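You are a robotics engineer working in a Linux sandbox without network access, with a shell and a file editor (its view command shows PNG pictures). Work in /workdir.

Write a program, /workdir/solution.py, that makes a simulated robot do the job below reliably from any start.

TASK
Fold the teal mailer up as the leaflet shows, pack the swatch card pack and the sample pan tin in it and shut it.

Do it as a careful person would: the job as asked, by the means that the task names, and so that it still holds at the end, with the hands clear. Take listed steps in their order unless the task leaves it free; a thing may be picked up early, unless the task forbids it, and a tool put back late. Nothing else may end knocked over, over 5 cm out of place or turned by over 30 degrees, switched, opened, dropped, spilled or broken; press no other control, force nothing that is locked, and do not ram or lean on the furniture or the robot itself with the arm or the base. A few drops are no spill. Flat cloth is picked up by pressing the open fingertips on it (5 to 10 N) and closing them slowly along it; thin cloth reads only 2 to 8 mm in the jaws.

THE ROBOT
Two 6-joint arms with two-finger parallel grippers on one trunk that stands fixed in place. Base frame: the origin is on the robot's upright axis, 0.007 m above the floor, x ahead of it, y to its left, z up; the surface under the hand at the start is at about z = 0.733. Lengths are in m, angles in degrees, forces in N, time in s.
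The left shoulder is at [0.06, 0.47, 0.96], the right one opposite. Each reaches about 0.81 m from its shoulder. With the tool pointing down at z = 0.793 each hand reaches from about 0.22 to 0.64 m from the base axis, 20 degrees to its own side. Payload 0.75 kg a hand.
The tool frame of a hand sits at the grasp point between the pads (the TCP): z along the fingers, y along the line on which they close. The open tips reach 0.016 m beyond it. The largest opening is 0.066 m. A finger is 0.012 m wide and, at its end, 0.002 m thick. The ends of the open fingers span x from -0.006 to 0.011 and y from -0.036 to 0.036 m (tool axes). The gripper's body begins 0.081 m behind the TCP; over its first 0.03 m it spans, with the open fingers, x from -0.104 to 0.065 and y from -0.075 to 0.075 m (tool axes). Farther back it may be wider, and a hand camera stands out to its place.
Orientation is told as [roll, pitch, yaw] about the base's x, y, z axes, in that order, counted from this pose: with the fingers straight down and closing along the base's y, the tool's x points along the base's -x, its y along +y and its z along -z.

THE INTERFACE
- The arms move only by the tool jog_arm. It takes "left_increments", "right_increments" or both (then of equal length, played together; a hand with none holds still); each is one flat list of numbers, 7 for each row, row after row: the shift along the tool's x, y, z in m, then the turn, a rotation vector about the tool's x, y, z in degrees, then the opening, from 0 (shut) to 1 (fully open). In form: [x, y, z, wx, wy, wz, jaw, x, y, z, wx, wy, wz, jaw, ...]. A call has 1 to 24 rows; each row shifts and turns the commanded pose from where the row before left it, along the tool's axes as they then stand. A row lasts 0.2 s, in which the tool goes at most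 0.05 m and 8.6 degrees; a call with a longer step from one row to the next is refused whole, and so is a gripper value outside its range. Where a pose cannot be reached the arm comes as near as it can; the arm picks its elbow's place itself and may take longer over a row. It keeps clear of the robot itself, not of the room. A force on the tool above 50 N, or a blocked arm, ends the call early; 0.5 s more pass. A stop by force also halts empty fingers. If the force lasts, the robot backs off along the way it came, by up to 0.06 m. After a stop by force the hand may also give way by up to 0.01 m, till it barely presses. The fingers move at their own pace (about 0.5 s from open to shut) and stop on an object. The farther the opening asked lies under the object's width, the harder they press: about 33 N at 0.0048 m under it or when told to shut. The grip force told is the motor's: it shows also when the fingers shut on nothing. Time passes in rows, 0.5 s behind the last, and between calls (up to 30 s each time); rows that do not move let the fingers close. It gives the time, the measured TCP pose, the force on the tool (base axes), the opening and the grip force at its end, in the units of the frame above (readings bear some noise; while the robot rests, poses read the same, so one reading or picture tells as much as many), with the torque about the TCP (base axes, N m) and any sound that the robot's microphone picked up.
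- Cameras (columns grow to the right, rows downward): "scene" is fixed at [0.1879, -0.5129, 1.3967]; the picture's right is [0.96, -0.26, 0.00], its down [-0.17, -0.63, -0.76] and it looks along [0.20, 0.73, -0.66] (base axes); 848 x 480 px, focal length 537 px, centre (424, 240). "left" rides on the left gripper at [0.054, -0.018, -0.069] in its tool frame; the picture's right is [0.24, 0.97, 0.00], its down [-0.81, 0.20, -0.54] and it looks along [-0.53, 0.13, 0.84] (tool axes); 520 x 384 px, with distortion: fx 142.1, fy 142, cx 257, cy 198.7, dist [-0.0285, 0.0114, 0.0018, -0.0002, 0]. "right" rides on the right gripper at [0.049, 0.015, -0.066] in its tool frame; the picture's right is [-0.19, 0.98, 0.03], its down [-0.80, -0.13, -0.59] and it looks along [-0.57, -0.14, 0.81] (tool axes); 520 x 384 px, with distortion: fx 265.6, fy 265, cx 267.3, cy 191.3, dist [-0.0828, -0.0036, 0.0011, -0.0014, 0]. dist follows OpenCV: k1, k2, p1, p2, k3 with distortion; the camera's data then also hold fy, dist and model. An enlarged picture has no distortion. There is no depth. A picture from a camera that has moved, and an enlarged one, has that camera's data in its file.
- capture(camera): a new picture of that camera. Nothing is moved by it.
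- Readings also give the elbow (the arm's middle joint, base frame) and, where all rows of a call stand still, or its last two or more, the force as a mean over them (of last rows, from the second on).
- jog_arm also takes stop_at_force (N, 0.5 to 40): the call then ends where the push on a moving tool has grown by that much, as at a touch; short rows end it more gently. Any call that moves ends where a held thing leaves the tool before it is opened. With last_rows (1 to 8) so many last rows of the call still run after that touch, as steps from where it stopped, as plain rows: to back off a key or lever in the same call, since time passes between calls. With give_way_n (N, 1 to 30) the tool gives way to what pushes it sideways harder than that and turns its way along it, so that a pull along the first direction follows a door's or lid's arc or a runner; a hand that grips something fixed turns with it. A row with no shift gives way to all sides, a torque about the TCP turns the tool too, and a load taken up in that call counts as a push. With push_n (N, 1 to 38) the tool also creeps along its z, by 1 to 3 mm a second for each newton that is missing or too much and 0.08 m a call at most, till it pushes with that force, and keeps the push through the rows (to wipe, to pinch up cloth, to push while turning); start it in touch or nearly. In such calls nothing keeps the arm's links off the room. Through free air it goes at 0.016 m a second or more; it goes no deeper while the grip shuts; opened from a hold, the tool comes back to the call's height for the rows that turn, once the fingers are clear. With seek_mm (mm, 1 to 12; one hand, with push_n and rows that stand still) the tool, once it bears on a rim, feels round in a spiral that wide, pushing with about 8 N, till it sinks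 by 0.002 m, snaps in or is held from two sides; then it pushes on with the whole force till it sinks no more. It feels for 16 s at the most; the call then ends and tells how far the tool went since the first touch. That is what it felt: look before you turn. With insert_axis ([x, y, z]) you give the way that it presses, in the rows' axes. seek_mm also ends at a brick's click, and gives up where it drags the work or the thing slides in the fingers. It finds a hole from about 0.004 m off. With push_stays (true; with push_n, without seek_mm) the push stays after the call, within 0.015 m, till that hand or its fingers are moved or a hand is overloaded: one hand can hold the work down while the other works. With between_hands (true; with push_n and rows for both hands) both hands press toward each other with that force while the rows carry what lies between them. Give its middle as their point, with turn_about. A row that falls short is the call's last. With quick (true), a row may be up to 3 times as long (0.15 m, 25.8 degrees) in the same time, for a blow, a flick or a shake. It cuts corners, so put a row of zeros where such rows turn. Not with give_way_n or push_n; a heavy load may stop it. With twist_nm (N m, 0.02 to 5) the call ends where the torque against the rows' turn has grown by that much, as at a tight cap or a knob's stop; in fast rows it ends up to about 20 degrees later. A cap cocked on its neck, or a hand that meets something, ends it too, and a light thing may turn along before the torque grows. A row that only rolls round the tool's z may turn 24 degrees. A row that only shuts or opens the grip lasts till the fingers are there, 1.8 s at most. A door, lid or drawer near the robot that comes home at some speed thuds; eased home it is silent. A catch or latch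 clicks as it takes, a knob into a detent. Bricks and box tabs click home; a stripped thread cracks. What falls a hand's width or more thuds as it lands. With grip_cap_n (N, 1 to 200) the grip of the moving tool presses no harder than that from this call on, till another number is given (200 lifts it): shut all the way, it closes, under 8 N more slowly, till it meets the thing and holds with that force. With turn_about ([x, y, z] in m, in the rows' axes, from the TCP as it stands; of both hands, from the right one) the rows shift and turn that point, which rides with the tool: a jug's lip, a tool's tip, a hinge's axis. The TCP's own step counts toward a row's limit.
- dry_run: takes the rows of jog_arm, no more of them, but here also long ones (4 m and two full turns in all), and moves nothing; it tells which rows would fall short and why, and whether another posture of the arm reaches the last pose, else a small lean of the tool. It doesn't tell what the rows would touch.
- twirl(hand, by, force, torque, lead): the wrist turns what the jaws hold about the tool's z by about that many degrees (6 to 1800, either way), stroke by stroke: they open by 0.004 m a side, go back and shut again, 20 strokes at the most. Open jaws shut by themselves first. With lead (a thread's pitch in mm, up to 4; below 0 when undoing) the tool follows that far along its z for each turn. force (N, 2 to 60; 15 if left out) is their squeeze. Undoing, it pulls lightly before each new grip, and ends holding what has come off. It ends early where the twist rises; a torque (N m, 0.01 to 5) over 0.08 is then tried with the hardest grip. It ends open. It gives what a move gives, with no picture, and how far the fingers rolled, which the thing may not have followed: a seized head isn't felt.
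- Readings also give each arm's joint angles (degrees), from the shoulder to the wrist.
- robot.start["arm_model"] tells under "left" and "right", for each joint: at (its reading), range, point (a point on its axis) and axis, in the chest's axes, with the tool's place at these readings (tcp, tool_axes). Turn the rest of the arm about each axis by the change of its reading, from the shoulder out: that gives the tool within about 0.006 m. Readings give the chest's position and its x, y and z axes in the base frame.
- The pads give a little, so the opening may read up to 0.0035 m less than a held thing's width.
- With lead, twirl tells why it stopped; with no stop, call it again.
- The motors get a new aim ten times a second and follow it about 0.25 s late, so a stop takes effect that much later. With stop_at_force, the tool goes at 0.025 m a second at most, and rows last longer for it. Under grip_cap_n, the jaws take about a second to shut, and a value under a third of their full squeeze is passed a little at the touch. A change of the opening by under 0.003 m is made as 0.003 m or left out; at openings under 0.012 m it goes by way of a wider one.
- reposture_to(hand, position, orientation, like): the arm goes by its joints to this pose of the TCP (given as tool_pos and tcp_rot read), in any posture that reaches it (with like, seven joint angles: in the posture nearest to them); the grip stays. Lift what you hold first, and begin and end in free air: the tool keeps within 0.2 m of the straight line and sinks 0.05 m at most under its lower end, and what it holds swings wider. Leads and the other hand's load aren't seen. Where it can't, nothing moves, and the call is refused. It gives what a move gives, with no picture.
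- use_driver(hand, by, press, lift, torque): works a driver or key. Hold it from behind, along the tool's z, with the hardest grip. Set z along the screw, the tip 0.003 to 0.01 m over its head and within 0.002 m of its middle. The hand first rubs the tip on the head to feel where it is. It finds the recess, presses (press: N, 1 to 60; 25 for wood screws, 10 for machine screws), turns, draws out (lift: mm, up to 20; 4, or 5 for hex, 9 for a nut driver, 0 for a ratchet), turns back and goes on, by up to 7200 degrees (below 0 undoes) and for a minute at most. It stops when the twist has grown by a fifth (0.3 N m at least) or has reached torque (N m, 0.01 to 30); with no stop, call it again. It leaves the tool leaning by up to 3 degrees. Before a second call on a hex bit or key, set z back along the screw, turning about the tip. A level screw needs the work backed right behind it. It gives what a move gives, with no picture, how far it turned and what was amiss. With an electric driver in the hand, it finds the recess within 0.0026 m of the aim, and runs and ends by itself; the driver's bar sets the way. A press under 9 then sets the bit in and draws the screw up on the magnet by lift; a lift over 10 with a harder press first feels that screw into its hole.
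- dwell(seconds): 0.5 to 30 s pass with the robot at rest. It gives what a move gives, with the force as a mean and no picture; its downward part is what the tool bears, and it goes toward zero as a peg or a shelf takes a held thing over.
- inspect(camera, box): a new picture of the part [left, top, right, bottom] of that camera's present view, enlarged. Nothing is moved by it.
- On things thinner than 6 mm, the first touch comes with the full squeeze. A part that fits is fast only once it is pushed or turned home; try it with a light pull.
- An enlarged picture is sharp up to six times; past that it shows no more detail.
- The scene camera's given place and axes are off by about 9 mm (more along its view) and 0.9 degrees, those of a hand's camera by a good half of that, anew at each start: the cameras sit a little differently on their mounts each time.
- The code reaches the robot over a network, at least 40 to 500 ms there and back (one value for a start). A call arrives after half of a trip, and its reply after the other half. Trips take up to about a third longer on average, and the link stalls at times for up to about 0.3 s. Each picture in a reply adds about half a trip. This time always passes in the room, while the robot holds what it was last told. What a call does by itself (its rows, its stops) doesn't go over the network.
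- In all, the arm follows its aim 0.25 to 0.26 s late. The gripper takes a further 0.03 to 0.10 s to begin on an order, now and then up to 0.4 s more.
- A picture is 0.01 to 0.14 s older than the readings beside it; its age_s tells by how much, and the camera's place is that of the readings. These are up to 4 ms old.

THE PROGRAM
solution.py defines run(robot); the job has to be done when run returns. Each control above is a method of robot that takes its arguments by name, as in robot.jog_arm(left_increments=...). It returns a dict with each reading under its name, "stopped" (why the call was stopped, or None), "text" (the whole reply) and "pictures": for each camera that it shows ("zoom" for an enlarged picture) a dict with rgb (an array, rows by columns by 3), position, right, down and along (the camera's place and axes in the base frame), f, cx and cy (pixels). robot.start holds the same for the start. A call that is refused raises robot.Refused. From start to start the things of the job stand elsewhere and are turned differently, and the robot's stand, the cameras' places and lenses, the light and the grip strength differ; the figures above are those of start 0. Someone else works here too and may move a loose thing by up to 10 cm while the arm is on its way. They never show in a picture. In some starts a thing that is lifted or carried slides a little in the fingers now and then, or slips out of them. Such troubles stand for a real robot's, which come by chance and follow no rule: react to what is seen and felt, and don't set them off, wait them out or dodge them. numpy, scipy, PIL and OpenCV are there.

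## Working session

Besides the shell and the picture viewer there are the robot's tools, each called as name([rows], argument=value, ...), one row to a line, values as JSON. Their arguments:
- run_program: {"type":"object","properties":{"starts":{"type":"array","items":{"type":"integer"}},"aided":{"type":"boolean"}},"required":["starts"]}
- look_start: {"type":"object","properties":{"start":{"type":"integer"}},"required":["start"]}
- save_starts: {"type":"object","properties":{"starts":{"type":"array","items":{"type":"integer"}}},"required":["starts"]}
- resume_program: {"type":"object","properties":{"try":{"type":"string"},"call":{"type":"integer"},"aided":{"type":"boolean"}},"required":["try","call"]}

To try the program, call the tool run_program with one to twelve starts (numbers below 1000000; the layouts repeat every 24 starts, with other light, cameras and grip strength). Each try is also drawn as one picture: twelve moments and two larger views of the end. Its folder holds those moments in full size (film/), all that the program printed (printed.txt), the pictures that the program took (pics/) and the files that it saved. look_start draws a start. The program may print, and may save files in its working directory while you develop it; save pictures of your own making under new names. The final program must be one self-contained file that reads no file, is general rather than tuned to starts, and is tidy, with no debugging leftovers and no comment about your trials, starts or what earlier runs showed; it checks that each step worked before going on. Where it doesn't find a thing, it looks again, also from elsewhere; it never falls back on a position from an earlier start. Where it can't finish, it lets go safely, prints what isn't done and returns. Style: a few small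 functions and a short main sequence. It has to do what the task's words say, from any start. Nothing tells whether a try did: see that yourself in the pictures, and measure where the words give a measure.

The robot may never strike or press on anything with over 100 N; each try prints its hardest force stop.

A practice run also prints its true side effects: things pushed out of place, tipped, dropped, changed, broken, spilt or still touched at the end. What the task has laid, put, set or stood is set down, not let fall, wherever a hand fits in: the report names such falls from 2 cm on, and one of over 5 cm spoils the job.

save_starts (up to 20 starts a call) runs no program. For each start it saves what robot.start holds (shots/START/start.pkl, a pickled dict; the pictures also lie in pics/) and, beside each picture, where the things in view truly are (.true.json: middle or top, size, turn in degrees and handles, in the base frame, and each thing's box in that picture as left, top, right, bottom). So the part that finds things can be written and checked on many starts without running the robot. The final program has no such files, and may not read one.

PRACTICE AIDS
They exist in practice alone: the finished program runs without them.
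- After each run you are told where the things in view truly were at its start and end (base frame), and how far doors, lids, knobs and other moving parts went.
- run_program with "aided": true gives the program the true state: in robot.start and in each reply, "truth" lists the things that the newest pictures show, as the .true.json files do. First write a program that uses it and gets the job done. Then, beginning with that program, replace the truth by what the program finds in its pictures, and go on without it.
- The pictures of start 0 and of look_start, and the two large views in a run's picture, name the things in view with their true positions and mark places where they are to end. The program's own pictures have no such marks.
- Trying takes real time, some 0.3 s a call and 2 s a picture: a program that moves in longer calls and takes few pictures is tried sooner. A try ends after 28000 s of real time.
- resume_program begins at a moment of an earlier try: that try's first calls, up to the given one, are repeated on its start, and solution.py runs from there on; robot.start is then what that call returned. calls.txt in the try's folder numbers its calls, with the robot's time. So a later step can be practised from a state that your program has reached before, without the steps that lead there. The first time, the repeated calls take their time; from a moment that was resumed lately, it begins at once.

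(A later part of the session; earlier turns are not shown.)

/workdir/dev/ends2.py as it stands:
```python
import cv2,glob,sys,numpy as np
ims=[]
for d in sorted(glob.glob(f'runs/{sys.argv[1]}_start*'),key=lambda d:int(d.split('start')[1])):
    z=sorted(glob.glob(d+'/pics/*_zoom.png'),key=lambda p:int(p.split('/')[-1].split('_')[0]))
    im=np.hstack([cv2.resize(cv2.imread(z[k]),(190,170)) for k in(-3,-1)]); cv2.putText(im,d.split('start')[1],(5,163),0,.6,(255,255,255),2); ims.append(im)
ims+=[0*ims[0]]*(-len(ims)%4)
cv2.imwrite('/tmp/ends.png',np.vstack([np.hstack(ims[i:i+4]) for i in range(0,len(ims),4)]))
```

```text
truly, at the start (base frame, m): teal mailer middle [0.315, 0.061, 0.736], turned -80.0 degrees; swatch card pack middle [0.42, -0.205, 0.742], turned 81.0 degrees; teal mailer inside top [0.319, 0.062, 0.737], turned -80.0 degrees; sample pan tin middle [0.36, 0.409, 0.744], turned 168.0 degrees; teal mailer right wall top middle [0.339, -0.081, 0.736], turned to -0.0 degrees (shut 90.0, open 0.0); teal mailer right inner wall middle [0.345, -0.112, 0.736], turned to -0.0 degrees (shut 90.0, open 0.0); teal mailer right outer wall middle [0.334, -0.049, 0.736], turned to -0.0 degrees (shut 90.0, open 0.0); teal mailer right back ear middle [0.41, -0.026, 0.736], turned to 0.0 degrees (shut 90.0, open 0.0); teal mailer right front ear middle [0.254, -0.053, 0.736], turned to -0.0 degrees (shut 90.0, open 0.0); teal mailer left inner wall middle [0.285, 0.235, 0.736], turned to -0.0 degrees (shut 90.0, open 0.0); teal mailer left back ear middle [0.375, 0.176, 0.736], turned to 0.0 degrees (shut 90.0, open 0.0); teal mailer left wall top middle [0.29, 0.204, 0.736], turned to -0.0 degrees (shut 90.0, open 0.0); teal mailer left lid wing middle [0.457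, 0.18, 0.736], turned to 0.0 degrees (shut 90.0, open 0.0); teal mailer left outer wall middle [0.296, 0.172, 0.736], turned to -0.0 degrees (shut 90.0, open 0.0); teal mailer right lid wing middle [0.488, -0.003, 0.736], turned to 0.0 degrees (shut 90.0, open 0.0); teal mailer back wall middle [0.394, 0.075, 0.736], turned to -0.0 degrees (shut 90.0, open 0.0)
truly, at the end (base frame, m): teal mailer middle [0.39, 0.011, 0.736], turned -89.0 degrees; swatch card pack middle [0.391, 0.045, 0.745], turned 180.0 degrees; teal mailer inside top [0.394, 0.011, 0.737], turned -89.0 degrees; sample pan tin middle [0.39, -0.021, 0.747], turned 1.0 degrees; teal mailer left wall top middle [0.388, 0.091, 0.793], turned to 93.7 degrees (shut 90.0, open 0.0); teal mailer right wall top middle [0.392, -0.069, 0.794], turned to 93.4 degrees (shut 90.0, open 0.0); teal mailer left outer wall middle [0.388, 0.094, 0.765], turned to 89.5 degrees (shut 90.0, open 0.0); teal mailer left inner wall middle [0.388, 0.087, 0.765], turned to 85.5 degrees (shut 90.0, open 0.0); teal mailer right front ear middle [0.362, -0.07, 0.764], turned to 89.4 degrees (shut 90.0, open 0.0); teal mailer right outer wall middle [0.392, -0.073, 0.765], turned to 89.5 degrees (shut 90.0, open 0.0); teal mailer right inner wall middle [0.392, -0.066, 0.765], turned to 85.8 degrees (shut 90.0, open 0.0); teal mailer right lid wing middle [0.393, -0.061, 0.77], turned to 89.5 degrees (shut 90.0, open 0.0)
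truly, parts that move: teal mailer right wall top turns from 90 (shut) to 0 (open) degrees: -0 at the start, -0.1 to 94.9 on the way, 93.4 at the end; teal mailer right inner wall turns from 90 (shut) to 0 (open) degrees: -0 at the start, -0 to 109.9 on the way, 85.8 at the end; teal mailer right outer wall turns from 90 (shut) to 0 (open) degrees: -0 at the start, -0.1 to 90.7 on the way, 89.5 at the end; teal mailer right back ear turns from 90 (shut) to 0 (open) degrees: 0 at the start, -22.7 to 145.6 on the way, 89.4 at the end; teal mailer right front ear turns from 90 (shut) to 0 (open) degrees: -0 at the start, -23.8 to 148.7 on the way, 89.4 at the end; teal mailer left inner wall turns from 90 (shut) to 0 (open) degrees: -0 at the start, -0.1 to 110.3 on the way, 85.5 at the end; teal mailer left back ear turns from 90 (shut) to 0 (open) degrees: 0 at the start, -21.4 to 138 on the way, 89.4 at the end; teal mailer left wall top turns from 90 (shut) to 0 (open) degrees: -0 at the start, -0 to 99.1 on the way, 93.7 at the end

start 816018: the program ran to its end; ended at 2397 s after 799 calls; force stops 0; side effects: none; picture: runs/105_start816018/film.png
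truly, at the start (base frame, m): teal mailer middle [0.337, 0.093, 0.75], turned -94.0 degrees; swatch card pack middle [0.36, -0.195, 0.757], turned 121.0 degrees; teal mailer inside top [0.341, 0.092, 0.751], turned -94.0 degrees; sample pan tin middle [0.474, 0.309, 0.758], turned -30.0 degrees; teal mailer right wall top middle [0.327, -0.052, 0.75], turned to -0.0 degrees (shut 90.0, open 0.0); teal mailer right inner wall middle [0.325, -0.083, 0.75], turned to -0.0 degrees (shut 90.0, open 0.0); teal mailer right outer wall middle [0.33, -0.02, 0.75], turned to -0.0 degrees (shut 90.0, open 0.0); teal mailer right front ear middle [0.251, -0.004, 0.75], turned to -0.0 degrees (shut 90.0, open 0.0); teal mailer right back ear middle [0.409, -0.015, 0.75], turned to 0.0 degrees (shut 90.0, open 0.0); teal mailer left outer wall middle [0.345, 0.205, 0.75], turned to -0.0 degrees (shut 90.0, open 0.0); teal mailer left wall top middle [0.347, 0.237, 0.75], turned to -0.0 degrees (shut 90.0, open 0.0); teal mailer left inner wall middle [0.349, 0.269, 0.75], turned to -0.0 degrees (shut 90.0, open 0.0); teal mailer left back ear middle [0.423, 0.189, 0.75], turned to 0.0 degrees (shut 90.0, open 0.0); teal mailer front wall middle [0.257, 0.098, 0.75], turned to 0.0 degrees (shut 90.0, open 0.0); teal mailer left front ear middle [0.265, 0.2, 0.75], turned to -0.0 degrees (shut 90.0, open 0.0); teal mailer back wall middle [0.418, 0.087, 0.75], turned to -0.0 degrees (shut 90.0, open 0.0)
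truly, at the end (base frame, m): teal mailer middle [0.382, 0.0, 0.75], turned -86.0 degrees; swatch card pack middle [0.385, 0.034, 0.76], turned 3.0 degrees; teal mailer inside top [0.386, 0.0, 0.751], turned -86.0 degrees; sample pan tin middle [0.39, -0.033, 0.761], turned -175.0 degrees; teal mailer left wall top middle [0.376, 0.08, 0.808], turned to 93.5 degrees (shut 90.0, open 0.0); teal mailer right wall top middle [0.388, -0.08, 0.808], turned to 93.8 degrees (shut 90.0, open 0.0); teal mailer right front ear middle [0.359, -0.082, 0.778], turned to 89.4 degrees (shut 90.0, open 0.0); teal mailer left outer wall middle [0.376, 0.083, 0.779], turned to 89.5 degrees (shut 90.0, open 0.0); teal mailer right outer wall middle [0.388, -0.083, 0.779], turned to 89.5 degrees (shut 90.0, open 0.0); teal mailer left inner wall middle [0.376, 0.076, 0.779], turned to 85.8 degrees (shut 90.0, open 0.0); teal mailer left lid wing middle [0.378, 0.072, 0.785], turned to 89.3 degrees (shut 90.0, open 0.0); teal mailer right inner wall middle [0.388, -0.076, 0.779], turned to 85.5 degrees (shut 90.0, open 0.0); teal mailer right lid wing middle [0.389, -0.072, 0.785], turned to 89.7 degrees (shut 90.0, open 0.0)
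truly, parts that move: teal mailer right wall top turns from 90 (shut) to 0 (open) degrees: -0 at the start, -0 to 94.1 on the way, 93.8 at the end; teal mailer right inner wall turns from 90 (shut) to 0 (open) degrees: -0 at the start, -0 to 111.1 on the way, 85.5 at the end; teal mailer right outer wall turns from 90 (shut) to 0 (open) degrees: -0 at the start, -1.2 to 90.6 on the way, 89.5 at the end; teal mailer right front ear turns from 90 (shut) to 0 (open) degrees: -0 at the start, -19.3 to 150.9 on the way, 89.4 at the end; teal mailer right back ear turns from 90 (shut) to 0 (open) degrees: 0 at the start, -18.4 to 146 on the way, 89.4 at the end; teal mailer left outer wall turns from 90 (shut) to 0 (open) degrees: -0 at the start, -0 to 90.5 on the way, 89.5 at the end; teal mailer left wall top turns from 90 (shut) to 0 (open) degrees: -0 at the start, -0.1 to 98.1 on the way, 93.5 at the end; teal mailer left inner wall turns from 90 (shut) to 0 (open) degrees: -0 at the start, -0.2 to 110.7 on the way, 85.8 at the end

start 840019: the program ran to its end; ended at 2257 s after 706 calls; force stops 0; side effects: none; picture: runs/105_start840019/film.png
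truly, at the start (base frame, m): teal mailer middle [0.337, -0.177, 0.738], turned -93.0 degrees; swatch card pack middle [0.353, -0.456, 0.745], turned -44.0 degrees; teal mailer inside top [0.341, -0.177, 0.739], turned -93.0 degrees; sample pan tin middle [0.499, 0.104, 0.746], turned -135.0 degrees; teal mailer right inner wall middle [0.329, -0.353, 0.738], turned to -0.0 degrees (shut 90.0, open 0.0); teal mailer right wall top middle [0.331, -0.322, 0.738], turned to -0.0 degrees (shut 90.0, open 0.0); teal mailer right outer wall middle [0.332, -0.289, 0.738], turned to -0.0 degrees (shut 90.0, open 0.0); teal mailer right back ear middle [0.412, -0.283, 0.738], turned to 0.0 degrees (shut 90.0, open 0.0); teal mailer right front ear middle [0.253, -0.276, 0.738], turned to -0.0 degrees (shut 90.0, open 0.0); teal mailer right lid wing middle [0.493, -0.277, 0.738], turned to 0.0 degrees (shut 90.0, open 0.0); teal mailer back wall middle [0.418, -0.181, 0.738], turned to -0.0 degrees (shut 90.0, open 0.0); teal mailer front wall middle [0.257, -0.174, 0.738], turned to 0.0 degrees (shut 90.0, open 0.0); teal mailer lid middle [0.496, -0.184, 0.738], turned to -0.0 degrees (shut 90.0, open 0.0)
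truly, at the end (base frame, m): teal mailer middle [0.384, -0.018, 0.738], turned -89.0 degrees; swatch card pack middle [0.386, 0.019, 0.748], turned 178.0 degrees; teal mailer inside top [0.388, -0.018, 0.739], turned -89.0 degrees; sample pan tin middle [0.392, -0.05, 0.749], turned 179.0 degrees; teal mailer right wall top middle [0.385, -0.098, 0.795], turned to 93.6 degrees (shut 90.0, open 0.0); teal mailer right outer wall middle [0.385, -0.101, 0.767], turned to 89.5 degrees (shut 90.0, open 0.0); teal mailer right inner wall middle [0.385, -0.094, 0.767], turned to 85.7 degrees (shut 90.0, open 0.0); teal mailer right lid wing middle [0.386, -0.09, 0.772], turned to 90.2 degrees (shut 90.0, open 0.0); teal mailer left wall top middle [0.383, 0.062, 0.795], turned to 94.0 degrees (shut 90.0, open 0.0); teal mailer left outer wall middle [0.383, 0.066, 0.767], turned to 89.5 degrees (shut 90.0, open 0.0); teal mailer left inner wall middle [0.383, 0.059, 0.767], turned to 85.3 degrees (shut 90.0, open 0.0); teal mailer lid middle [0.384, -0.018, 0.793], turned to 91.5 degrees (shut 90.0, open 0.0)
truly, parts that move: teal mailer right inner wall turns from 90 (shut) to 0 (open) degrees: -0 at the start, -0.1 to 110.5 on the way, 85.7 at the end; teal mailer right wall top turns from 90 (shut) to 0 (open) degrees: -0 at the start, -0 to 96.4 on the way, 93.6 at the end; teal mailer right outer wall turns from 90 (shut) to 0 (open) degrees: -0 at the start, -0 to 90.6 on the way, 89.5 at the end; teal mailer right back ear turns from 90 (shut) to 0 (open) degrees: 0 at the start, -19.1 to 144.6 on the way, 89.4 at the end; teal mailer right front ear turns from 90 (shut) to 0 (open) degrees: -0 at the start, -20.4 to 148.2 on the way, 89.4 at the end; teal mailer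 right lid wing turns from 90 (shut) to 0 (open) degrees: 0 at the start, 0 to 150.9 on the way, 90.2 at the end; teal mailer back wall turns from 90 (shut) to 0 (open) degrees: -0 at the start, -0 to 91.3 on the way, 91.2 at the end; teal mailer front wall turns from 90 (shut) to 0 (open) degrees: 0 at the start, 0 to 143.7 on the way, 89.3 at the end

start 864020: the program ran to its end; ended at 2499 s after 819 calls; force stops 0; side effects: none; picture: runs/105_start864020/film.png
truly, at the start (base frame, m): teal mailer middle [0.377, 0.059, 0.745], turned -113.0 degrees; swatch card pack middle [0.409, -0.2, 0.752], turned -25.0 degrees; teal mailer inside top [0.381, 0.058, 0.746], turned -113.0 degrees; sample pan tin middle [0.305, 0.296, 0.752], turned -145.0 degrees; teal mailer right inner wall middle [0.308, -0.103, 0.745], turned to -0.0 degrees (shut 90.0, open 0.0); teal mailer right wall top middle [0.32, -0.074, 0.745], turned to -0.0 degrees (shut 90.0, open 0.0); teal mailer left inner wall middle [0.446, 0.221, 0.745], turned to -0.0 degrees (shut 90.0, open 0.0); teal mailer right outer wall middle [0.333, -0.044, 0.745], turned to -0.0 degrees (shut 90.0, open 0.0); teal mailer left wall top middle [0.434, 0.193, 0.745], turned to -0.0 degrees (shut 90.0, open 0.0); teal mailer right back ear middle [0.41, -0.066, 0.745], turned to 0.0 degrees (shut 90.0, open 0.0); teal mailer left outer wall middle [0.421, 0.163, 0.745], turned to -0.0 degrees (shut 90.0, open 0.0); teal mailer left front ear middle [0.344, 0.184, 0.745], turned to -0.0 degrees (shut 90.0, open 0.0); teal mailer right front ear middle [0.264, -0.004, 0.745], turned to -0.0 degrees (shut 90.0, open 0.0); teal mailer left back ear middle [0.49, 0.122, 0.745],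 turned to 0.0 degrees (shut 90.0, open 0.0); teal mailer right lid wing middle [0.487, -0.089, 0.745], turned to 0.0 degrees (shut 90.0, open 0.0); teal mailer back wall middle [0.451, 0.028, 0.745], turned to -0.0 degrees (shut 90.0, open 0.0)
truly, at the end (base frame, m): teal mailer middle [0.373, 0.011, 0.745], turned -88.0 degrees; swatch card pack middle [0.379, 0.047, 0.755], turned 1.0 degrees; teal mailer inside top [0.377, 0.011, 0.746], turned -88.0 degrees; sample pan tin middle [0.384, -0.024, 0.755], turned 1.0 degrees; teal mailer left wall top middle [0.371, 0.091, 0.802], turned to 93.8 degrees (shut 90.0, open 0.0); teal mailer left outer wall middle [0.371, 0.094, 0.774], turned to 89.5 degrees (shut 90.0, open 0.0); teal mailer right wall top middle [0.376, -0.07, 0.803], turned to 90.7 degrees (shut 90.0, open 0.0); teal mailer left inner wall middle [0.371, 0.087, 0.774], turned to 85.4 degrees (shut 90.0, open 0.0); teal mailer right outer wall middle [0.376, -0.073, 0.774], turned to 89.5 degrees (shut 90.0, open 0.0); teal mailer right inner wall middle [0.376, -0.066, 0.774], turned to 88.6 degrees (shut 90.0, open 0.0); teal mailer right lid wing middle [0.377, -0.062, 0.779], turned to 88.9 degrees (shut 90.0, open 0.0)
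truly, parts that move: teal mailer right inner wall turns from 90 (shut) to 0 (open) degrees: -0 at the start, -0 to 110.6 on the way, 88.6 at the end; teal mailer right wall top turns from 90 (shut) to 0 (open) degrees: -0 at the start, -0.1 to 90.9 on the way, 90.7 at the end; teal mailer left inner wall turns from 90 (shut) to 0 (open) degrees: -0 at the start, -0 to 109.9 on the way, 85.4 at the end; teal mailer right outer wall turns from 90 (shut) to 0 (open) degrees: -0 at the start, -3.5 to 90.8 on the way, 89.5 at the end; teal mailer left wall top turns from 90 (shut) to 0 (open) degrees: -0 at the start, -0 to 99 on the way, 93.8 at the end; teal mailer right back ear turns from 90 (shut) to 0 (open) degrees: 0 at the start, -21 to 142.1 on the way, 89.4 at the end; teal mailer left outer wall turns from 90 (shut) to 0 (open) degrees: -0 at the start, -0.1 to 90.5 on the way, 89.5 at the end; teal mailer left front ear turns from 90 (shut) to 0 (open) degrees: -0 at the start, -20.6 to 148.5 on the way, 89.4 at the end

start 888021: the program ran to its end; ended at 2345 s after 741 calls; force stops 0; side effects: none; picture: runs/105_start888021/film.png
truly, at the start (base frame, m): teal mailer middle [0.358, -0.025, 0.736], turned -93.0 degrees; swatch card pack middle [0.292, -0.304, 0.743], turned -6.0 degrees; teal mailer inside top [0.362, -0.025, 0.738], turned -93.0 degrees; sample pan tin middle [0.502, 0.189, 0.744], turned -78.0 degrees; teal mailer right outer wall middle [0.352, -0.137, 0.736], turned to -0.0 degrees (shut 90.0, open 0.0); teal mailer right wall top middle [0.35, -0.169, 0.736], turned to 0.0 degrees (shut 90.0, open 0.0); teal mailer right front ear middle [0.273, -0.122, 0.736], turned to -0.0 degrees (shut 90.0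, open 0.0); teal mailer right inner wall middle [0.348, -0.201, 0.736], turned to 0.0 degrees (shut 90.0, open 0.0); teal mailer right back ear middle [0.431, -0.132, 0.736], turned to 0.0 degrees (shut 90.0, open 0.0); teal mailer left outer wall middle [0.365, 0.087, 0.736], turned to -0.0 degrees (shut 90.0, open 0.0); teal mailer left wall top middle [0.367, 0.12, 0.736], turned to 0.0 degrees (shut 90.0, open 0.0); teal mailer left front ear middle [0.285, 0.082, 0.736], turned to -0.0 degrees (shut 90.0, open 0.0); teal mailer front wall middle [0.278, -0.02, 0.736], turned to -0.0 degrees (shut 90.0, open 0.0); teal mailer left inner wall middle [0.368, 0.151, 0.736], turned to 0.0 degrees (shut 90.0, open 0.0); teal mailer left back ear middle [0.443, 0.073, 0.736], turned to 0.0 degrees (shut 90.0, open 0.0); teal mailer back wall middle [0.439, -0.03, 0.736], turned to 0.0 degrees (shut 90.0, open 0.0)
truly, at the end (base frame, m): teal mailer middle [0.384, -0.004, 0.736], turned -87.0 degrees; swatch card pack middle [0.386, 0.03, 0.746], turned -178.0 degrees; teal mailer inside top [0.388, -0.004, 0.738], turned -87.0 degrees; sample pan tin middle [0.391, -0.036, 0.747], turned 3.0 degrees; teal mailer right wall top middle [0.388, -0.084, 0.794], turned to 93.8 degrees (shut 90.0, open 0.0); teal mailer left wall top middle [0.38, 0.076, 0.794], turned to 94.0 degrees (shut 90.0, open 0.0); teal mailer right outer wall middle [0.388, -0.088, 0.766], turned to 89.5 degrees (shut 90.0, open 0.0); teal mailer right inner wall middle [0.388, -0.081, 0.766], turned to 85.4 degrees (shut 90.0, open 0.0); teal mailer right lid wing middle [0.389, -0.076, 0.771], turned to 88.9 degrees (shut 90.0, open 0.0); teal mailer left outer wall middle [0.38, 0.079,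 0.766], turned to 89.5 degrees (shut 90.0, open 0.0); teal mailer left inner wall middle [0.38, 0.072, 0.766], turned to 85.3 degrees (shut 90.0, open 0.0); teal mailer left lid wing middle [0.382, 0.068, 0.771], turned to 89.3 degrees (shut 90.0, open 0.0)
truly, parts that move: teal mailer right outer wall turns from 90 (shut) to 0 (open) degrees: -0 at the start, -0.1 to 90.5 on the way, 89.5 at the end; teal mailer right wall top turns from 90 (shut) to 0 (open) degrees: 0 at the start, 0 to 97.9 on the way, 93.8 at the end; teal mailer right front ear turns from 90 (shut) to 0 (open) degrees: -0 at the start, -21.8 to 146.6 on the way, 89.4 at the end; teal mailer right inner wall turns from 90 (shut) to 0 (open) degrees: 0 at the start, 0 to 109.7 on the way, 85.4 at the end; teal mailer right back ear turns from 90 (shut) to 0 (open) degrees: 0 at the start, -20.8 to 143.8 on the way, 89.4 at the end; teal mailer left outer wall turns from 90 (shut) to 0 (open) degrees: -0 at the start, -0.1 to 90.5 on the way, 89.5 at the end; teal mailer left wall top turns from 90 (shut) to 0 (open) degrees: 0 at the start, -0.1 to 98.2 on the way, 94 at the end; teal mailer left front ear turns from 90 (shut) to 0 (open) degrees: -0 at the start, -20.7 to 150.2 on the way, 89.4 at the end

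start 912023: the program ran to its end; ended at 2307 s after 687 calls; force stops 0; side effects: none; picture: runs/105_start912023/film.png
truly, at the start (base frame, m): teal mailer middle [0.37, 0.098, 0.749], turned -97.0 degrees; swatch card pack middle [0.332, -0.267, 0.756], turned 110.0 degrees; teal mailer inside top [0.374, 0.097, 0.751], turned -97.0 degrees; sample pan tin middle [0.589, 0.262, 0.758], turned -125.0 degrees; teal mailer right inner wall middle [0.349, -0.077, 0.749], turned to -0.0 degrees (shut 90.0, open 0.0); teal mailer right wall top middle [0.353, -0.046, 0.749], turned to -0.0 degrees (shut 90.0, open 0.0); teal mailer right outer wall middle [0.357, -0.014, 0.749], turned to -0.0 degrees (shut 90.0, open 0.0); teal mailer right front ear middle [0.279, 0.006, 0.749], turned to -0.0 degrees (shut 90.0, open 0.0); teal mailer right back ear middle [0.436, -0.013, 0.749], turned to 0.0 degrees (shut 90.0, open 0.0); teal mailer left outer wall middle [0.383, 0.21, 0.749], turned to -0.0 degrees (shut 90.0, open 0.0); teal mailer left wall top middle [0.387, 0.242, 0.749], turned to -0.0 degrees (shut 90.0, open 0.0); teal mailer left front ear middle [0.303, 0.209, 0.749], turned to -0.0 degrees (shut 90.0, open 0.0); teal mailer left inner wall middle [0.391, 0.273, 0.749], turned to -0.0 degrees (shut 90.0, open 0.0); teal mailer right lid wing middle [0.518, -0.013, 0.749], turned to 0.0 degrees (shut 90.0, open 0.0); teal mailer front wall middle [0.29, 0.107, 0.749], turned to -0.0 degrees (shut 90.0, open 0.0); teal mailer back wall middle [0.45, 0.088, 0.749], turned to -0.0 degrees (shut 90.0, open 0.0)
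truly, at the end (base frame, m): teal mailer middle [0.379, 0.009, 0.749], turned -87.0 degrees; teal mailer inside top [0.383, 0.009, 0.751], turned -87.0 degrees; teal mailer left wall top middle [0.375, 0.089, 0.807], turned to 93.8 degrees (shut 90.0, open 0.0); teal mailer left outer wall middle [0.374, 0.092, 0.779], turned to 89.5 degrees (shut 90.0, open 0.0); teal mailer right wall top middle [0.384, -0.072, 0.807], turned to 93.5 degrees (shut 90.0, open 0.0); teal mailer left inner wall middle [0.375, 0.085, 0.779], turned to 85.4 degrees (shut 90.0, open 0.0); teal mailer left lid wing middle [0.376, 0.08, 0.784], turned to 92.6 degrees (shut 90.0, open 0.0); teal mailer right front ear middle [0.355, -0.073, 0.777], turned to 89.4 degrees (shut 90.0, open 0.0); teal mailer right outer wall middle [0.385, -0.075, 0.779], turned to 89.5 degrees (shut 90.0, open 0.0); teal mailer right inner wall middle [0.384, -0.068, 0.779], turned to 85.8 degrees (shut 90.0, open 0.0); teal mailer right lid wing middle [0.385, -0.064, 0.784], turned to 89.2 degrees (shut 90.0, open 0.0)
truly, parts that move: teal mailer right inner wall turns from 90 (shut) to 0 (open) degrees: -0 at the start, -0 to 109.6 on the way, 85.8 at the end; teal mailer right wall top turns from 90 (shut) to 0 (open) degrees: -0 at the start, -0 to 95 on the way, 93.5 at the end; teal mailer right outer wall turns from 90 (shut) to 0 (open) degrees: -0 at the start, -0.3 to 90.6 on the way, 89.5 at the end; teal mailer right front ear turns from 90 (shut) to 0 (open) degrees: -0 at the start, -23 to 149.6 on the way, 89.4 at the end; teal mailer right back ear turns from 90 (shut) to 0 (open) degrees: 0 at the start, -22.6 to 146.1 on the way, 89.4 at the end; teal mailer left outer wall turns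 from 90 (shut) to 0 (open) degrees: -0 at the start, -0 to 90.6 on the way, 89.5 at the end; teal mailer left wall top turns from 90 (shut) to 0 (open) degrees: -0 at the start, -0.1 to 98.5 on the way, 93.8 at the end; teal mailer left front ear turns from 90 (shut) to 0 (open) degrees: -0 at the start, -21.9 to 149.5 on the way, 89.4 at the end
```

```bash
cd /workdir; cat runs/105_*/printed.txt | head; python dev/ends2.py 105; cmp solution.py final_105.py && cmp solution.py runs/105_start912023/solution.py && echo same; grep -n "open(\|print(\|truth\|pickle\|import " solution.py | cut -c1-150; sed -n 1000,1130p solution.py
```

```text
same
7:import re
8:from collections import namedtuple
9:from contextlib import suppress
10:from functools import cache
11:from itertools import product, takewhile
13:import cv2
14:import numpy as np
15:from scipy.optimize import least_squares
16:from scipy.spatial.transform import Rotation
574:    """One arm: what it was told, where it should be, and how its readings differ from the truth."""
1650:        print("Stopped: %s. Not done: %s." % (trouble, ", ".join(stage.__name__.replace("_", " ") for stage in undone)))
def start_wall(job, s, wall):
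    """Lifts a wall's ear off the table, pinches it and raises the wall by it."""
    def grip(a, ear):
        return ear_grip(wall, a, ear, slant, 1)

    y, (slant, angle, ear) = END[wall] * 90, {"back": (15, 79, 28), "front": (8, 60, 56)}[wall]
    lift_ear(job, s, wall)
    R = grip(0, 50)[:3, :3]
    job.travel(s, tip([137, y, 40], R, -20), 40)
    job.settle(s, tip([137, y, 5], R, -20))
    job.follow(s, [(tip([80 + r * cos(a), y, CARD / 2 + r * sin(a)], R, -jaw / 2), jaw)
                   for a, r, jaw in ((4, 40, 40), (15, 36, 36), (25, 30, 30), (35, 24, 24), (45, 18, 20))], step=5)
    job.go(s, [grip(0, 50)] * 3, 0)
    job.go(s, [grip(a, np.interp(a, [10, angle], [50, ear])) for a in sweep(0, angle)], step=5, turn=3)
    job.wait(20)
    job.go(s, [grip(0.8 * angle, 15 + ear / 2), grip(0.57 * angle, 30)], step=5, turn=3)
    job.grip(s, 20)
    job.go(s, grip(0.57 * angle, 30) @ pose(-50 * Z))
    job.look(s, {wall: 0.53 * angle, (wall + " ear", s): 27})
    return job.angles[wall] > 20


def overbend_wall(job, s, wall, angle=155):
    """Cranks a raised wall over to an angle by its ear and holds it there, so that its crease takes a set."""
    def grip(a):
        return ear_grip(wall, a, np.interp(a, [now, max(105, now + 5), 130], [ear, -5, -22]), 37, -END[wall])

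    now, ear = job.angles[wall], job.angles[wall + " ear", s]
    job.travel(s, grip(now) @ pose(-50 * Z), 24)
    job.settle(s, grip(now))
    job.grip(s, 0)
    job.go(s, [grip(a) for a in sweep(now, 120)], step=5, turn=3)
    job.go(s, [grip(a) for a in sweep(120, angle)], step=5, turn=3)
    job.wait(30)
    job.go(s, grip(angle))
    job.go(s, [grip(a) for a in sweep(angle, 105)] + [ear_grip(wall, 90, -8, 37, -END[wall])], step=5, turn=3)
    job.grip(s, 24)
    job.go(s, ear_grip(wall, 90, -8, 37, -END[wall]) @ pose(-50 * Z))
    job.look(s, {wall: 85, (wall + " ear", s): -4, (wall + " ear", -s): -10})
    return job.angles[wall] > 76


# ---------------------------------------------------------------- the ears and the side walls

def fold_ear(job, s, wall, angle=145):
    """Sweeps an ear of an upright wall round to an angle with a fingertip, and holds it there."""
    def at(turn, gap=0.0, out=38):
        poses = panel_poses({wall: job.angles[wall], (wall + " ear", 1): turn})
        azimuth = 4 if e < 0 else np.interp(turn, [0, 100], [0, -22])
        x, y, _ = carry(poses[wall + " ear", 1], [80 + out, e * 84, -gap])
        return tip([x, y, 34], lean(52, azimuth, 15 * e))

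    e, now = END[wall], job.angles[wall + " ear", s]
    job.travel(s, at(now, 20, 70) @ pose(-20 * Z), 0)
    job.go(s, at(now, 20))
    job.go(s, [at(turn, 2) for turn in sweep(now, angle)], step=8)
    job.wait(25)
    job.go(s, [at(turn, 2) for turn in sweep(angle, 55)], step=8)
    job.go(s, at(55, 2) @ pose(-45 * Z))
    job.look(s, {wall: 78, (wall + " ear", s): 85})
    return job.angles[wall + " ear", s] > 76


def stand_back_wall(job, s):
    """Pushes the back wall upright from behind, and farther each time that the mailer has given way instead."""
    def at(angle, gap=0.0):
        return tip(carry(panel_poses({"back": angle})["back"], [70, 99, -gap]), lean(62, 16, 92))

    for angle in (89, 95, 101):
        if job.angles["back"] < 82:
            job.travel(s, at(70, 22) @ pose(-75 * Z), 0)
            job.go(s, at(70, 22))
            job.go(s, [at(75), at(angle), at(86) @ pose(-20 * Z)], step=5)
            job.go(s, at(80) @ pose(-75 * Z))
            job.look(s, {"back": 84})
    return job.angles["back"] > 80


def astride(x, z, tilt=0, jaw=0, y=0):
    """The hand over a side wall, leaning away from the lid, with its inner fingertip at x and z."""
    return tip([x, y, z], rot((30 - 0.6 * max(tilt, 0)) * X) @ lean(tilt), jaw / 2)


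def raise_side(job, s):
    """Lifts a side flap by its edge, gets a finger under it and pushes it up till its outer wall stands."""
    def under(turn, radius):
        return tip([83.3 + radius * cos(turn), -27, CARD / 2 + radius * sin(turn)], lean(50), -OPEN / 2)

    arm = job.rig.arms[s]
    lift_edge(job, s, np.array([148.1, -27, CARD / 2]), 54.9)
    if arm.lag() > 8:  # the fingertip still bears on the edge, which will now stay off the table
        job.shift(s, [15, 0, 3], [34, 0, 5], step=4)
        job.settle(s, under(2, 128))
        job.go(s, [under(2, 108), under(10, 101)], step=3)
    job.go(s, [under(20, 98)] * 2, step=5, turn=3)
    if arm.lag() < 7:
        job.go(s, [under(turn, np.interp(turn, [20, 40, 80, 108], [98, 101, 101, 97])) for turn in sweep(22, 108, 4)], step=5)
        job.wait(20)
        job.go(s, [under(turn, 98) for turn in (90, 70, 43)], step=8)
    job.go(s, under(36, 155), step=8)
    job.look(s, {("outer", s): 50, ("top", s): 16, ("inner", s): 5}, {("outer", s): 5, ("top", s): 5, ("inner", s): 10})
    return job.angles["outer", s] > 35


def crease_top(job, s):
    """Stands a raised outer wall up and folds the strip along its top over."""
    job.travel(s, astride(190, 60, 47), 0)
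    job.settle(s, astride(150, 40, 47))
    job.go(s, [astride(83.3 + 70.6 * cos(a), CARD / 2 + 70.6 * sin(a), 47) for a in sweep(40, 92)], step=4)
    job.go(s, [astride(x, z, 47) for x, z in ((76, 70), (70, 67), (68, 60), (68, 53))], step=2)
    job.wait(20)
    job.go(s, [astride(x, z, 47) for x, z in ((72, 70), (100, 72), (145, 50))], step=5)


def roll_inner(job, s):
    """Holds the outer wall up with one finger and rolls the inner wall down with the other, till its tab meets the base."""
    def rolled(angle):
        x, z = 77.5 - 46 * cos(angle) - 1.5 * sin(angle), 61.5 - 46 * sin(angle) + 1.5 * cos(angle)
        tilt = np.interp(angle, [-55, -20, 0, 50], [58, 35, 25, 0])
        jaw = min((86 - x) / cos(tilt), OPEN)
        return astride(x, z, tilt, jaw, -tilt / 6), jaw

    first = rolled(-55)[0]
    job.follow(s, [(pose(offset) @ first, OPEN) for offset in ([62, 0, 0], [40, 0, -4], [20, 0, -1], [0, 0, 0])], step=5)
    job.follow(s, [rolled(angle) for angle in sweep(-55, 76)], step=3)
    job.go(s, [astride(79, 17)] * 3, 0, step=2)


def latch_inner(job, s, squeeze):
    """Pinches a rolled wall shut at its foot and, with so many newtons of grip, draws its tab down into the slot."""
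    for _ in range(4):
```

View /tmp/ends.png

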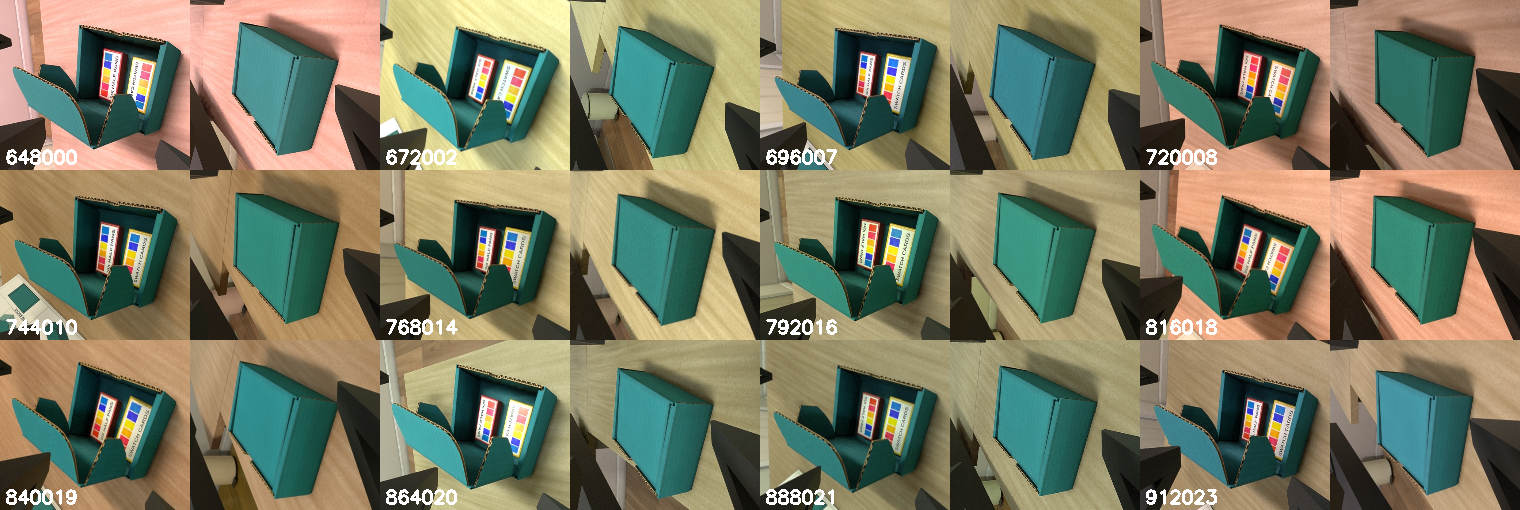

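run_program(starts=[936001,940803,945604,950405,955206,960009,964811,969612,974413,979215,984017,988822])

```text
start 936001: the program ran to its end; ended at 2435 s after 807 calls; force stops 0; side effects: none; picture: runs/106_start936001/film.png
truly, at the start (base frame, m): teal mailer middle [0.429, -0.034, 0.733], turned 112.0 degrees; swatch card pack middle [0.364, -0.287, 0.74], turned -146.0 degrees; teal mailer inside top [0.426, -0.036, 0.735], turned 112.0 degrees; sample pan tin middle [0.34, 0.25, 0.741], turned -175.0 degrees; teal mailer left back ear middle [0.394, -0.159, 0.733], turned to 0.0 degrees (shut 90.0, open 0.0); teal mailer left lid wing middle [0.316, -0.181, 0.733], turned to 0.0 degrees (shut 90.0, open 0.0); teal mailer left outer wall middle [0.471, -0.139, 0.733], turned to -0.0 degrees (shut 90.0, open 0.0); teal mailer left wall top middle [0.484, -0.169, 0.733], turned to -0.0 degrees (shut 90.0, open 0.0); teal mailer left inner wall middle [0.495, -0.198, 0.733], turned to -0.0 degrees (shut 90.0, open 0.0); teal mailer back wall middle [0.354, -0.065, 0.733], turned to -0.0 degrees (shut 90.0, open 0.0); teal mailer lid middle [0.281, -0.094, 0.733], turned to -0.0 degrees (shut 90.0, open 0.0); teal mailer right inner wall middle [0.363, 0.129, 0.733], turned to -0.0 degrees (shut 90.0, open 0.0); teal mailer right wall top middle [0.375, 0.1, 0.733], turned to -0.0 degrees (shut 90.0, open 0.0); teal mailer right outer wall middle [0.387, 0.07, 0.733], turned to -0.0 degrees (shut 90.0, open 0.0); teal mailer right back ear middle [0.318, 0.031, 0.733], turned to 0.0 degrees (shut 90.0, open 0.0); teal mailer tuck flap middle [0.212, -0.122, 0.733], turned to -0.0 degrees (shut 90.0, open 0.0)
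truly, at the end (base frame, m): teal mailer middle [0.385, 0.005, 0.733], turned -88.0 degrees; swatch card pack middle [0.394, 0.036, 0.743], turned 1.0 degrees; teal mailer inside top [0.389, 0.005, 0.735], turned -88.0 degrees; sample pan tin middle [0.392, -0.027, 0.744], turned -1.0 degrees; teal mailer left wall top middle [0.383, 0.085, 0.791], turned to 91.4 degrees (shut 90.0, open 0.0); teal mailer right wall top middle [0.388, -0.075, 0.791], turned to 91.2 degrees (shut 90.0, open 0.0); teal mailer left outer wall middle [0.383, 0.088, 0.763], turned to 89.5 degrees (shut 90.0, open 0.0); teal mailer left inner wall middle [0.383, 0.081, 0.763], turned to 87.9 degrees (shut 90.0, open 0.0); teal mailer left lid wing middle [0.384, 0.077, 0.768], turned to 89.5 degrees (shut 90.0, open 0.0); teal mailer right outer wall middle [0.388, -0.079, 0.763], turned to 89.5 degrees (shut 90.0, open 0.0); teal mailer right inner wall middle [0.388, -0.072, 0.763], turned to 88.1 degrees (shut 90.0, open 0.0); teal mailer right lid wing middle [0.389, -0.067, 0.768], turned to 89.0 degrees (shut 90.0, open 0.0)
truly, parts that move: teal mailer left back ear turns from 90 (shut) to 0 (open) degrees: 0 at the start, -16.8 to 136.3 on the way, 89.4 at the end; teal mailer left lid wing turns from 90 (shut) to 0 (open) degrees: 0 at the start, 0 to 149.9 on the way, 89.5 at the end; teal mailer left outer wall turns from 90 (shut) to 0 (open) degrees: -0 at the start, -0 to 90.5 on the way, 89.5 at the end; teal mailer left wall top turns from 90 (shut) to 0 (open) degrees: -0 at the start, -0.1 to 98.5 on the way, 91.4 at the end; teal mailer left inner wall turns from 90 (shut) to 0 (open) degrees: -0 at the start, -0.1 to 110.6 on the way, 87.9 at the end; teal mailer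 back wall turns from 90 (shut) to 0 (open) degrees: -0 at the start, -0.1 to 91.3 on the way, 91.1 at the end; teal mailer lid turns from 90 (shut) to 0 (open) degrees: -0 at the start, -1.1 to 91.5 on the way, 91.5 at the end; teal mailer right inner wall turns from 90 (shut) to 0 (open) degrees: -0 at the start, -0 to 111 on the way, 88.1 at the end

start 940803: the program ran to its end; ended at 2601 s after 846 calls; force stops 0; side effects: none; picture: runs/106_start940803/film.png
truly, at the start (base frame, m): teal mailer middle [0.466, -0.159, 0.736], turned -10.0 degrees; swatch card pack middle [0.287, -0.469, 0.744], turned -18.0 degrees; teal mailer inside top [0.467, -0.155, 0.738], turned -10.0 degrees; sample pan tin middle [0.455, 0.205, 0.743], turned -174.0 degrees; teal mailer left front ear middle [0.351, -0.219, 0.736], turned to -0.0 degrees (shut 90.0, open 0.0); teal mailer left lid wing middle [0.402, 0.014, 0.736], turned to 0.0 degrees (shut 90.0, open 0.0); teal mailer front wall middle [0.452, -0.238, 0.736], turned to 0.0 degrees (shut 90.0, open 0.0); teal mailer left back ear middle [0.379, -0.064, 0.736], turned to 0.0 degrees (shut 90.0, open 0.0); teal mailer left outer wall middle [0.355, -0.14, 0.736], turned to -0.0 degrees (shut 90.0, open 0.0); teal mailer left wall top middle [0.323, -0.134, 0.736], turned to -0.0 degrees (shut 90.0, open 0.0); teal mailer left inner wall middle [0.292, -0.129, 0.736], turned to -0.0 degrees (shut 90.0, open 0.0); teal mailer lid middle [0.494, -0.002, 0.736], turned to -0.0 degrees (shut 90.0, open 0.0); teal mailer right front ear middle [0.553, -0.255, 0.736], turned to -0.0 degrees (shut 90.0, open 0.0); teal mailer tuck flap middle [0.507, 0.072, 0.736], turned to -0.0 degrees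 (shut 90.0, open 0.0); teal mailer back wall middle [0.48, -0.08, 0.736], turned to -0.0 degrees (shut 90.0, open 0.0); teal mailer right outer wall middle [0.577, -0.179, 0.736], turned to -0.0 degrees (shut 90.0, open 0.0)
truly, at the end (base frame, m): teal mailer middle [0.388, 0.0, 0.736], turned -86.0 degrees; sample pan tin middle [0.393, -0.033, 0.746], turned -177.0 degrees; teal mailer left wall top middle [0.382, 0.08, 0.794], turned to 92.2 degrees (shut 90.0, open 0.0); teal mailer right wall top middle [0.394, -0.08, 0.794], turned to 93.6 degrees (shut 90.0, open 0.0); teal mailer left outer wall middle [0.381, 0.083, 0.766], turned to 89.5 degrees (shut 90.0, open 0.0); teal mailer right front ear middle [0.364, -0.082, 0.764], turned to 89.4 degrees (shut 90.0, open 0.0); teal mailer left inner wall middle [0.382, 0.076, 0.766], turned to 87.1 degrees (shut 90.0, open 0.0); teal mailer left lid wing middle [0.383, 0.072, 0.771], turned to 89.4 degrees (shut 90.0, open 0.0); teal mailer right outer wall middle [0.394, -0.084, 0.766], turned to 89.5 degrees (shut 90.0, open 0.0); teal mailer right inner wall middle [0.393, -0.076, 0.766], turned to 85.7 degrees (shut 90.0, open 0.0); teal mailer right lid wing middle [0.394, -0.072, 0.771], turned to 89.2 degrees (shut 90.0, open 0.0)
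truly, parts that move: teal mailer left front ear turns from 90 (shut) to 0 (open) degrees: -0 at the start, -20.9 to 147.2 on the way, 89.4 at the end; teal mailer left lid wing turns from 90 (shut) to 0 (open) degrees: 0 at the start, 0 to 149.6 on the way, 89.4 at the end; teal mailer front wall turns from 90 (shut) to 0 (open) degrees: 0 at the start, 0 to 144.2 on the way, 89.3 at the end; teal mailer left back ear turns from 90 (shut) to 0 (open) degrees: 0 at the start, -20.2 to 136.8 on the way, 89.4 at the end; teal mailer left outer wall turns from 90 (shut) to 0 (open) degrees: -0 at the start, -0 to 90.5 on the way, 89.5 at the end; teal mailer left wall top turns from 90 (shut) to 0 (open) degrees: -0 at the start, -0.1 to 92.3 on the way, 92.2 at the end; teal mailer left inner wall turns from 90 (shut) to 0 (open) degrees: -0 at the start, -0.2 to 110.3 on the way, 87.1 at the end; teal mailer lid turns from 90 (shut) to 0 (open) degrees: -0 at the start, -2.5 to 91.5 on the way, 91.5 at the end

start 945604: the program ran to its end; ended at 2236 s after 693 calls; force stops 0; side effects: none; picture: runs/106_start945604/film.png
truly, at the start (base frame, m): teal mailer middle [0.317, -0.022, 0.744], turned -102.0 degrees; swatch card pack middle [0.321, -0.299, 0.751], turned 167.0 degrees; teal mailer inside top [0.32, -0.023, 0.746], turned -102.0 degrees; sample pan tin middle [0.419, 0.239, 0.753], turned 152.0 degrees; teal mailer left outer wall middle [0.339, 0.088, 0.744], turned to -0.0 degrees (shut 90.0, open 0.0); teal mailer left wall top middle [0.346, 0.12, 0.744], turned to -0.0 degrees (shut 90.0, open 0.0); teal mailer left inner wall middle [0.352, 0.151, 0.744], turned to -0.0 degrees (shut 90.0, open 0.0); teal mailer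 right back ear middle [0.373, -0.138, 0.744], turned to 0.0 degrees (shut 90.0, open 0.0); teal mailer left front ear middle [0.26, 0.094, 0.744], turned to -0.0 degrees (shut 90.0, open 0.0); teal mailer left back ear middle [0.415, 0.062, 0.744], turned to 0.0 degrees (shut 90.0, open 0.0); teal mailer right lid wing middle [0.454, -0.146, 0.744], turned to 0.0 degrees (shut 90.0, open 0.0); teal mailer right wall top middle [0.287, -0.164, 0.744], turned to -0.0 degrees (shut 90.0, open 0.0); teal mailer right inner wall middle [0.281, -0.195, 0.744], turned to -0.0 degrees (shut 90.0, open 0.0); teal mailer right outer wall middle [0.294, -0.132, 0.744], turned to -0.0 degrees (shut 90.0, open 0.0); teal mailer front wall middle [0.238, -0.006, 0.744], turned to -0.0 degrees (shut 90.0, open 0.0); teal mailer back wall middle [0.395, -0.039, 0.744], turned to -0.0 degrees (shut 90.0, open 0.0)
truly, at the end (base frame, m): teal mailer middle [0.379, -0.001, 0.744], turned -84.0 degrees; swatch card pack middle [0.379, 0.034, 0.754], turned 5.0 degrees; teal mailer inside top [0.383, 0.0, 0.746], turned -84.0 degrees; sample pan tin middle [0.387, -0.031, 0.756], turned 5.0 degrees; teal mailer right wall top middle [0.387, -0.08, 0.802], turned to 92.9 degrees (shut 90.0, open 0.0); teal mailer left wall top middle [0.372, 0.079, 0.802], turned to 92.6 degrees (shut 90.0, open 0.0); teal mailer right front ear middle [0.358, -0.083, 0.772], turned to 89.4 degrees (shut 90.0, open 0.0); teal mailer right outer wall middle [0.387, -0.084, 0.774], turned to 89.5 degrees (shut 90.0, open 0.0); teal mailer left outer wall middle [0.371, 0.083, 0.774], turned to 89.5 degrees (shut 90.0, open 0.0); teal mailer right inner wall middle [0.387, -0.077, 0.774], turned to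 86.4 degrees (shut 90.0, open 0.0); teal mailer right lid wing middle [0.387, -0.072, 0.779], turned to 91.3 degrees (shut 90.0, open 0.0); teal mailer left inner wall middle [0.372, 0.075, 0.774], turned to 86.7 degrees (shut 90.0, open 0.0)
truly, parts that move: teal mailer left outer wall turns from 90 (shut) to 0 (open) degrees: -0 at the start, -0 to 90.5 on the way, 89.5 at the end; teal mailer left wall top turns from 90 (shut) to 0 (open) degrees: -0 at the start, -0 to 98.9 on the way, 92.6 at the end; teal mailer left inner wall turns from 90 (shut) to 0 (open) degrees: -0 at the start, -0.1 to 109.9 on the way, 86.7 at the end; teal mailer right back ear turns from 90 (shut) to 0 (open) degrees: 0 at the start, -18.9 to 147.8 on the way, 89.4 at the end; teal mailer left front ear turns from 90 (shut) to 0 (open) degrees: -0 at the start, -18.3 to 145.2 on the way, 89.4 at the end; teal mailer left back ear turns from 90 (shut) to 0 (open) degrees: 0 at the start, -17.6 to 135.9 on the way, 89.4 at the end; teal mailer right lid wing turns from 90 (shut) to 0 (open) degrees: 0 at the start, 0 to 152.8 on the way, 91.3 at the end; teal mailer right wall top turns from 90 (shut) to 0 (open) degrees: -0 at the start, -0 to 94.9 on the way, 92.9 at the end

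start 950405: the program ran to its end; ended at 2400 s after 773 calls; force stops 0; side effects: none; picture: runs/106_start950405/film.png
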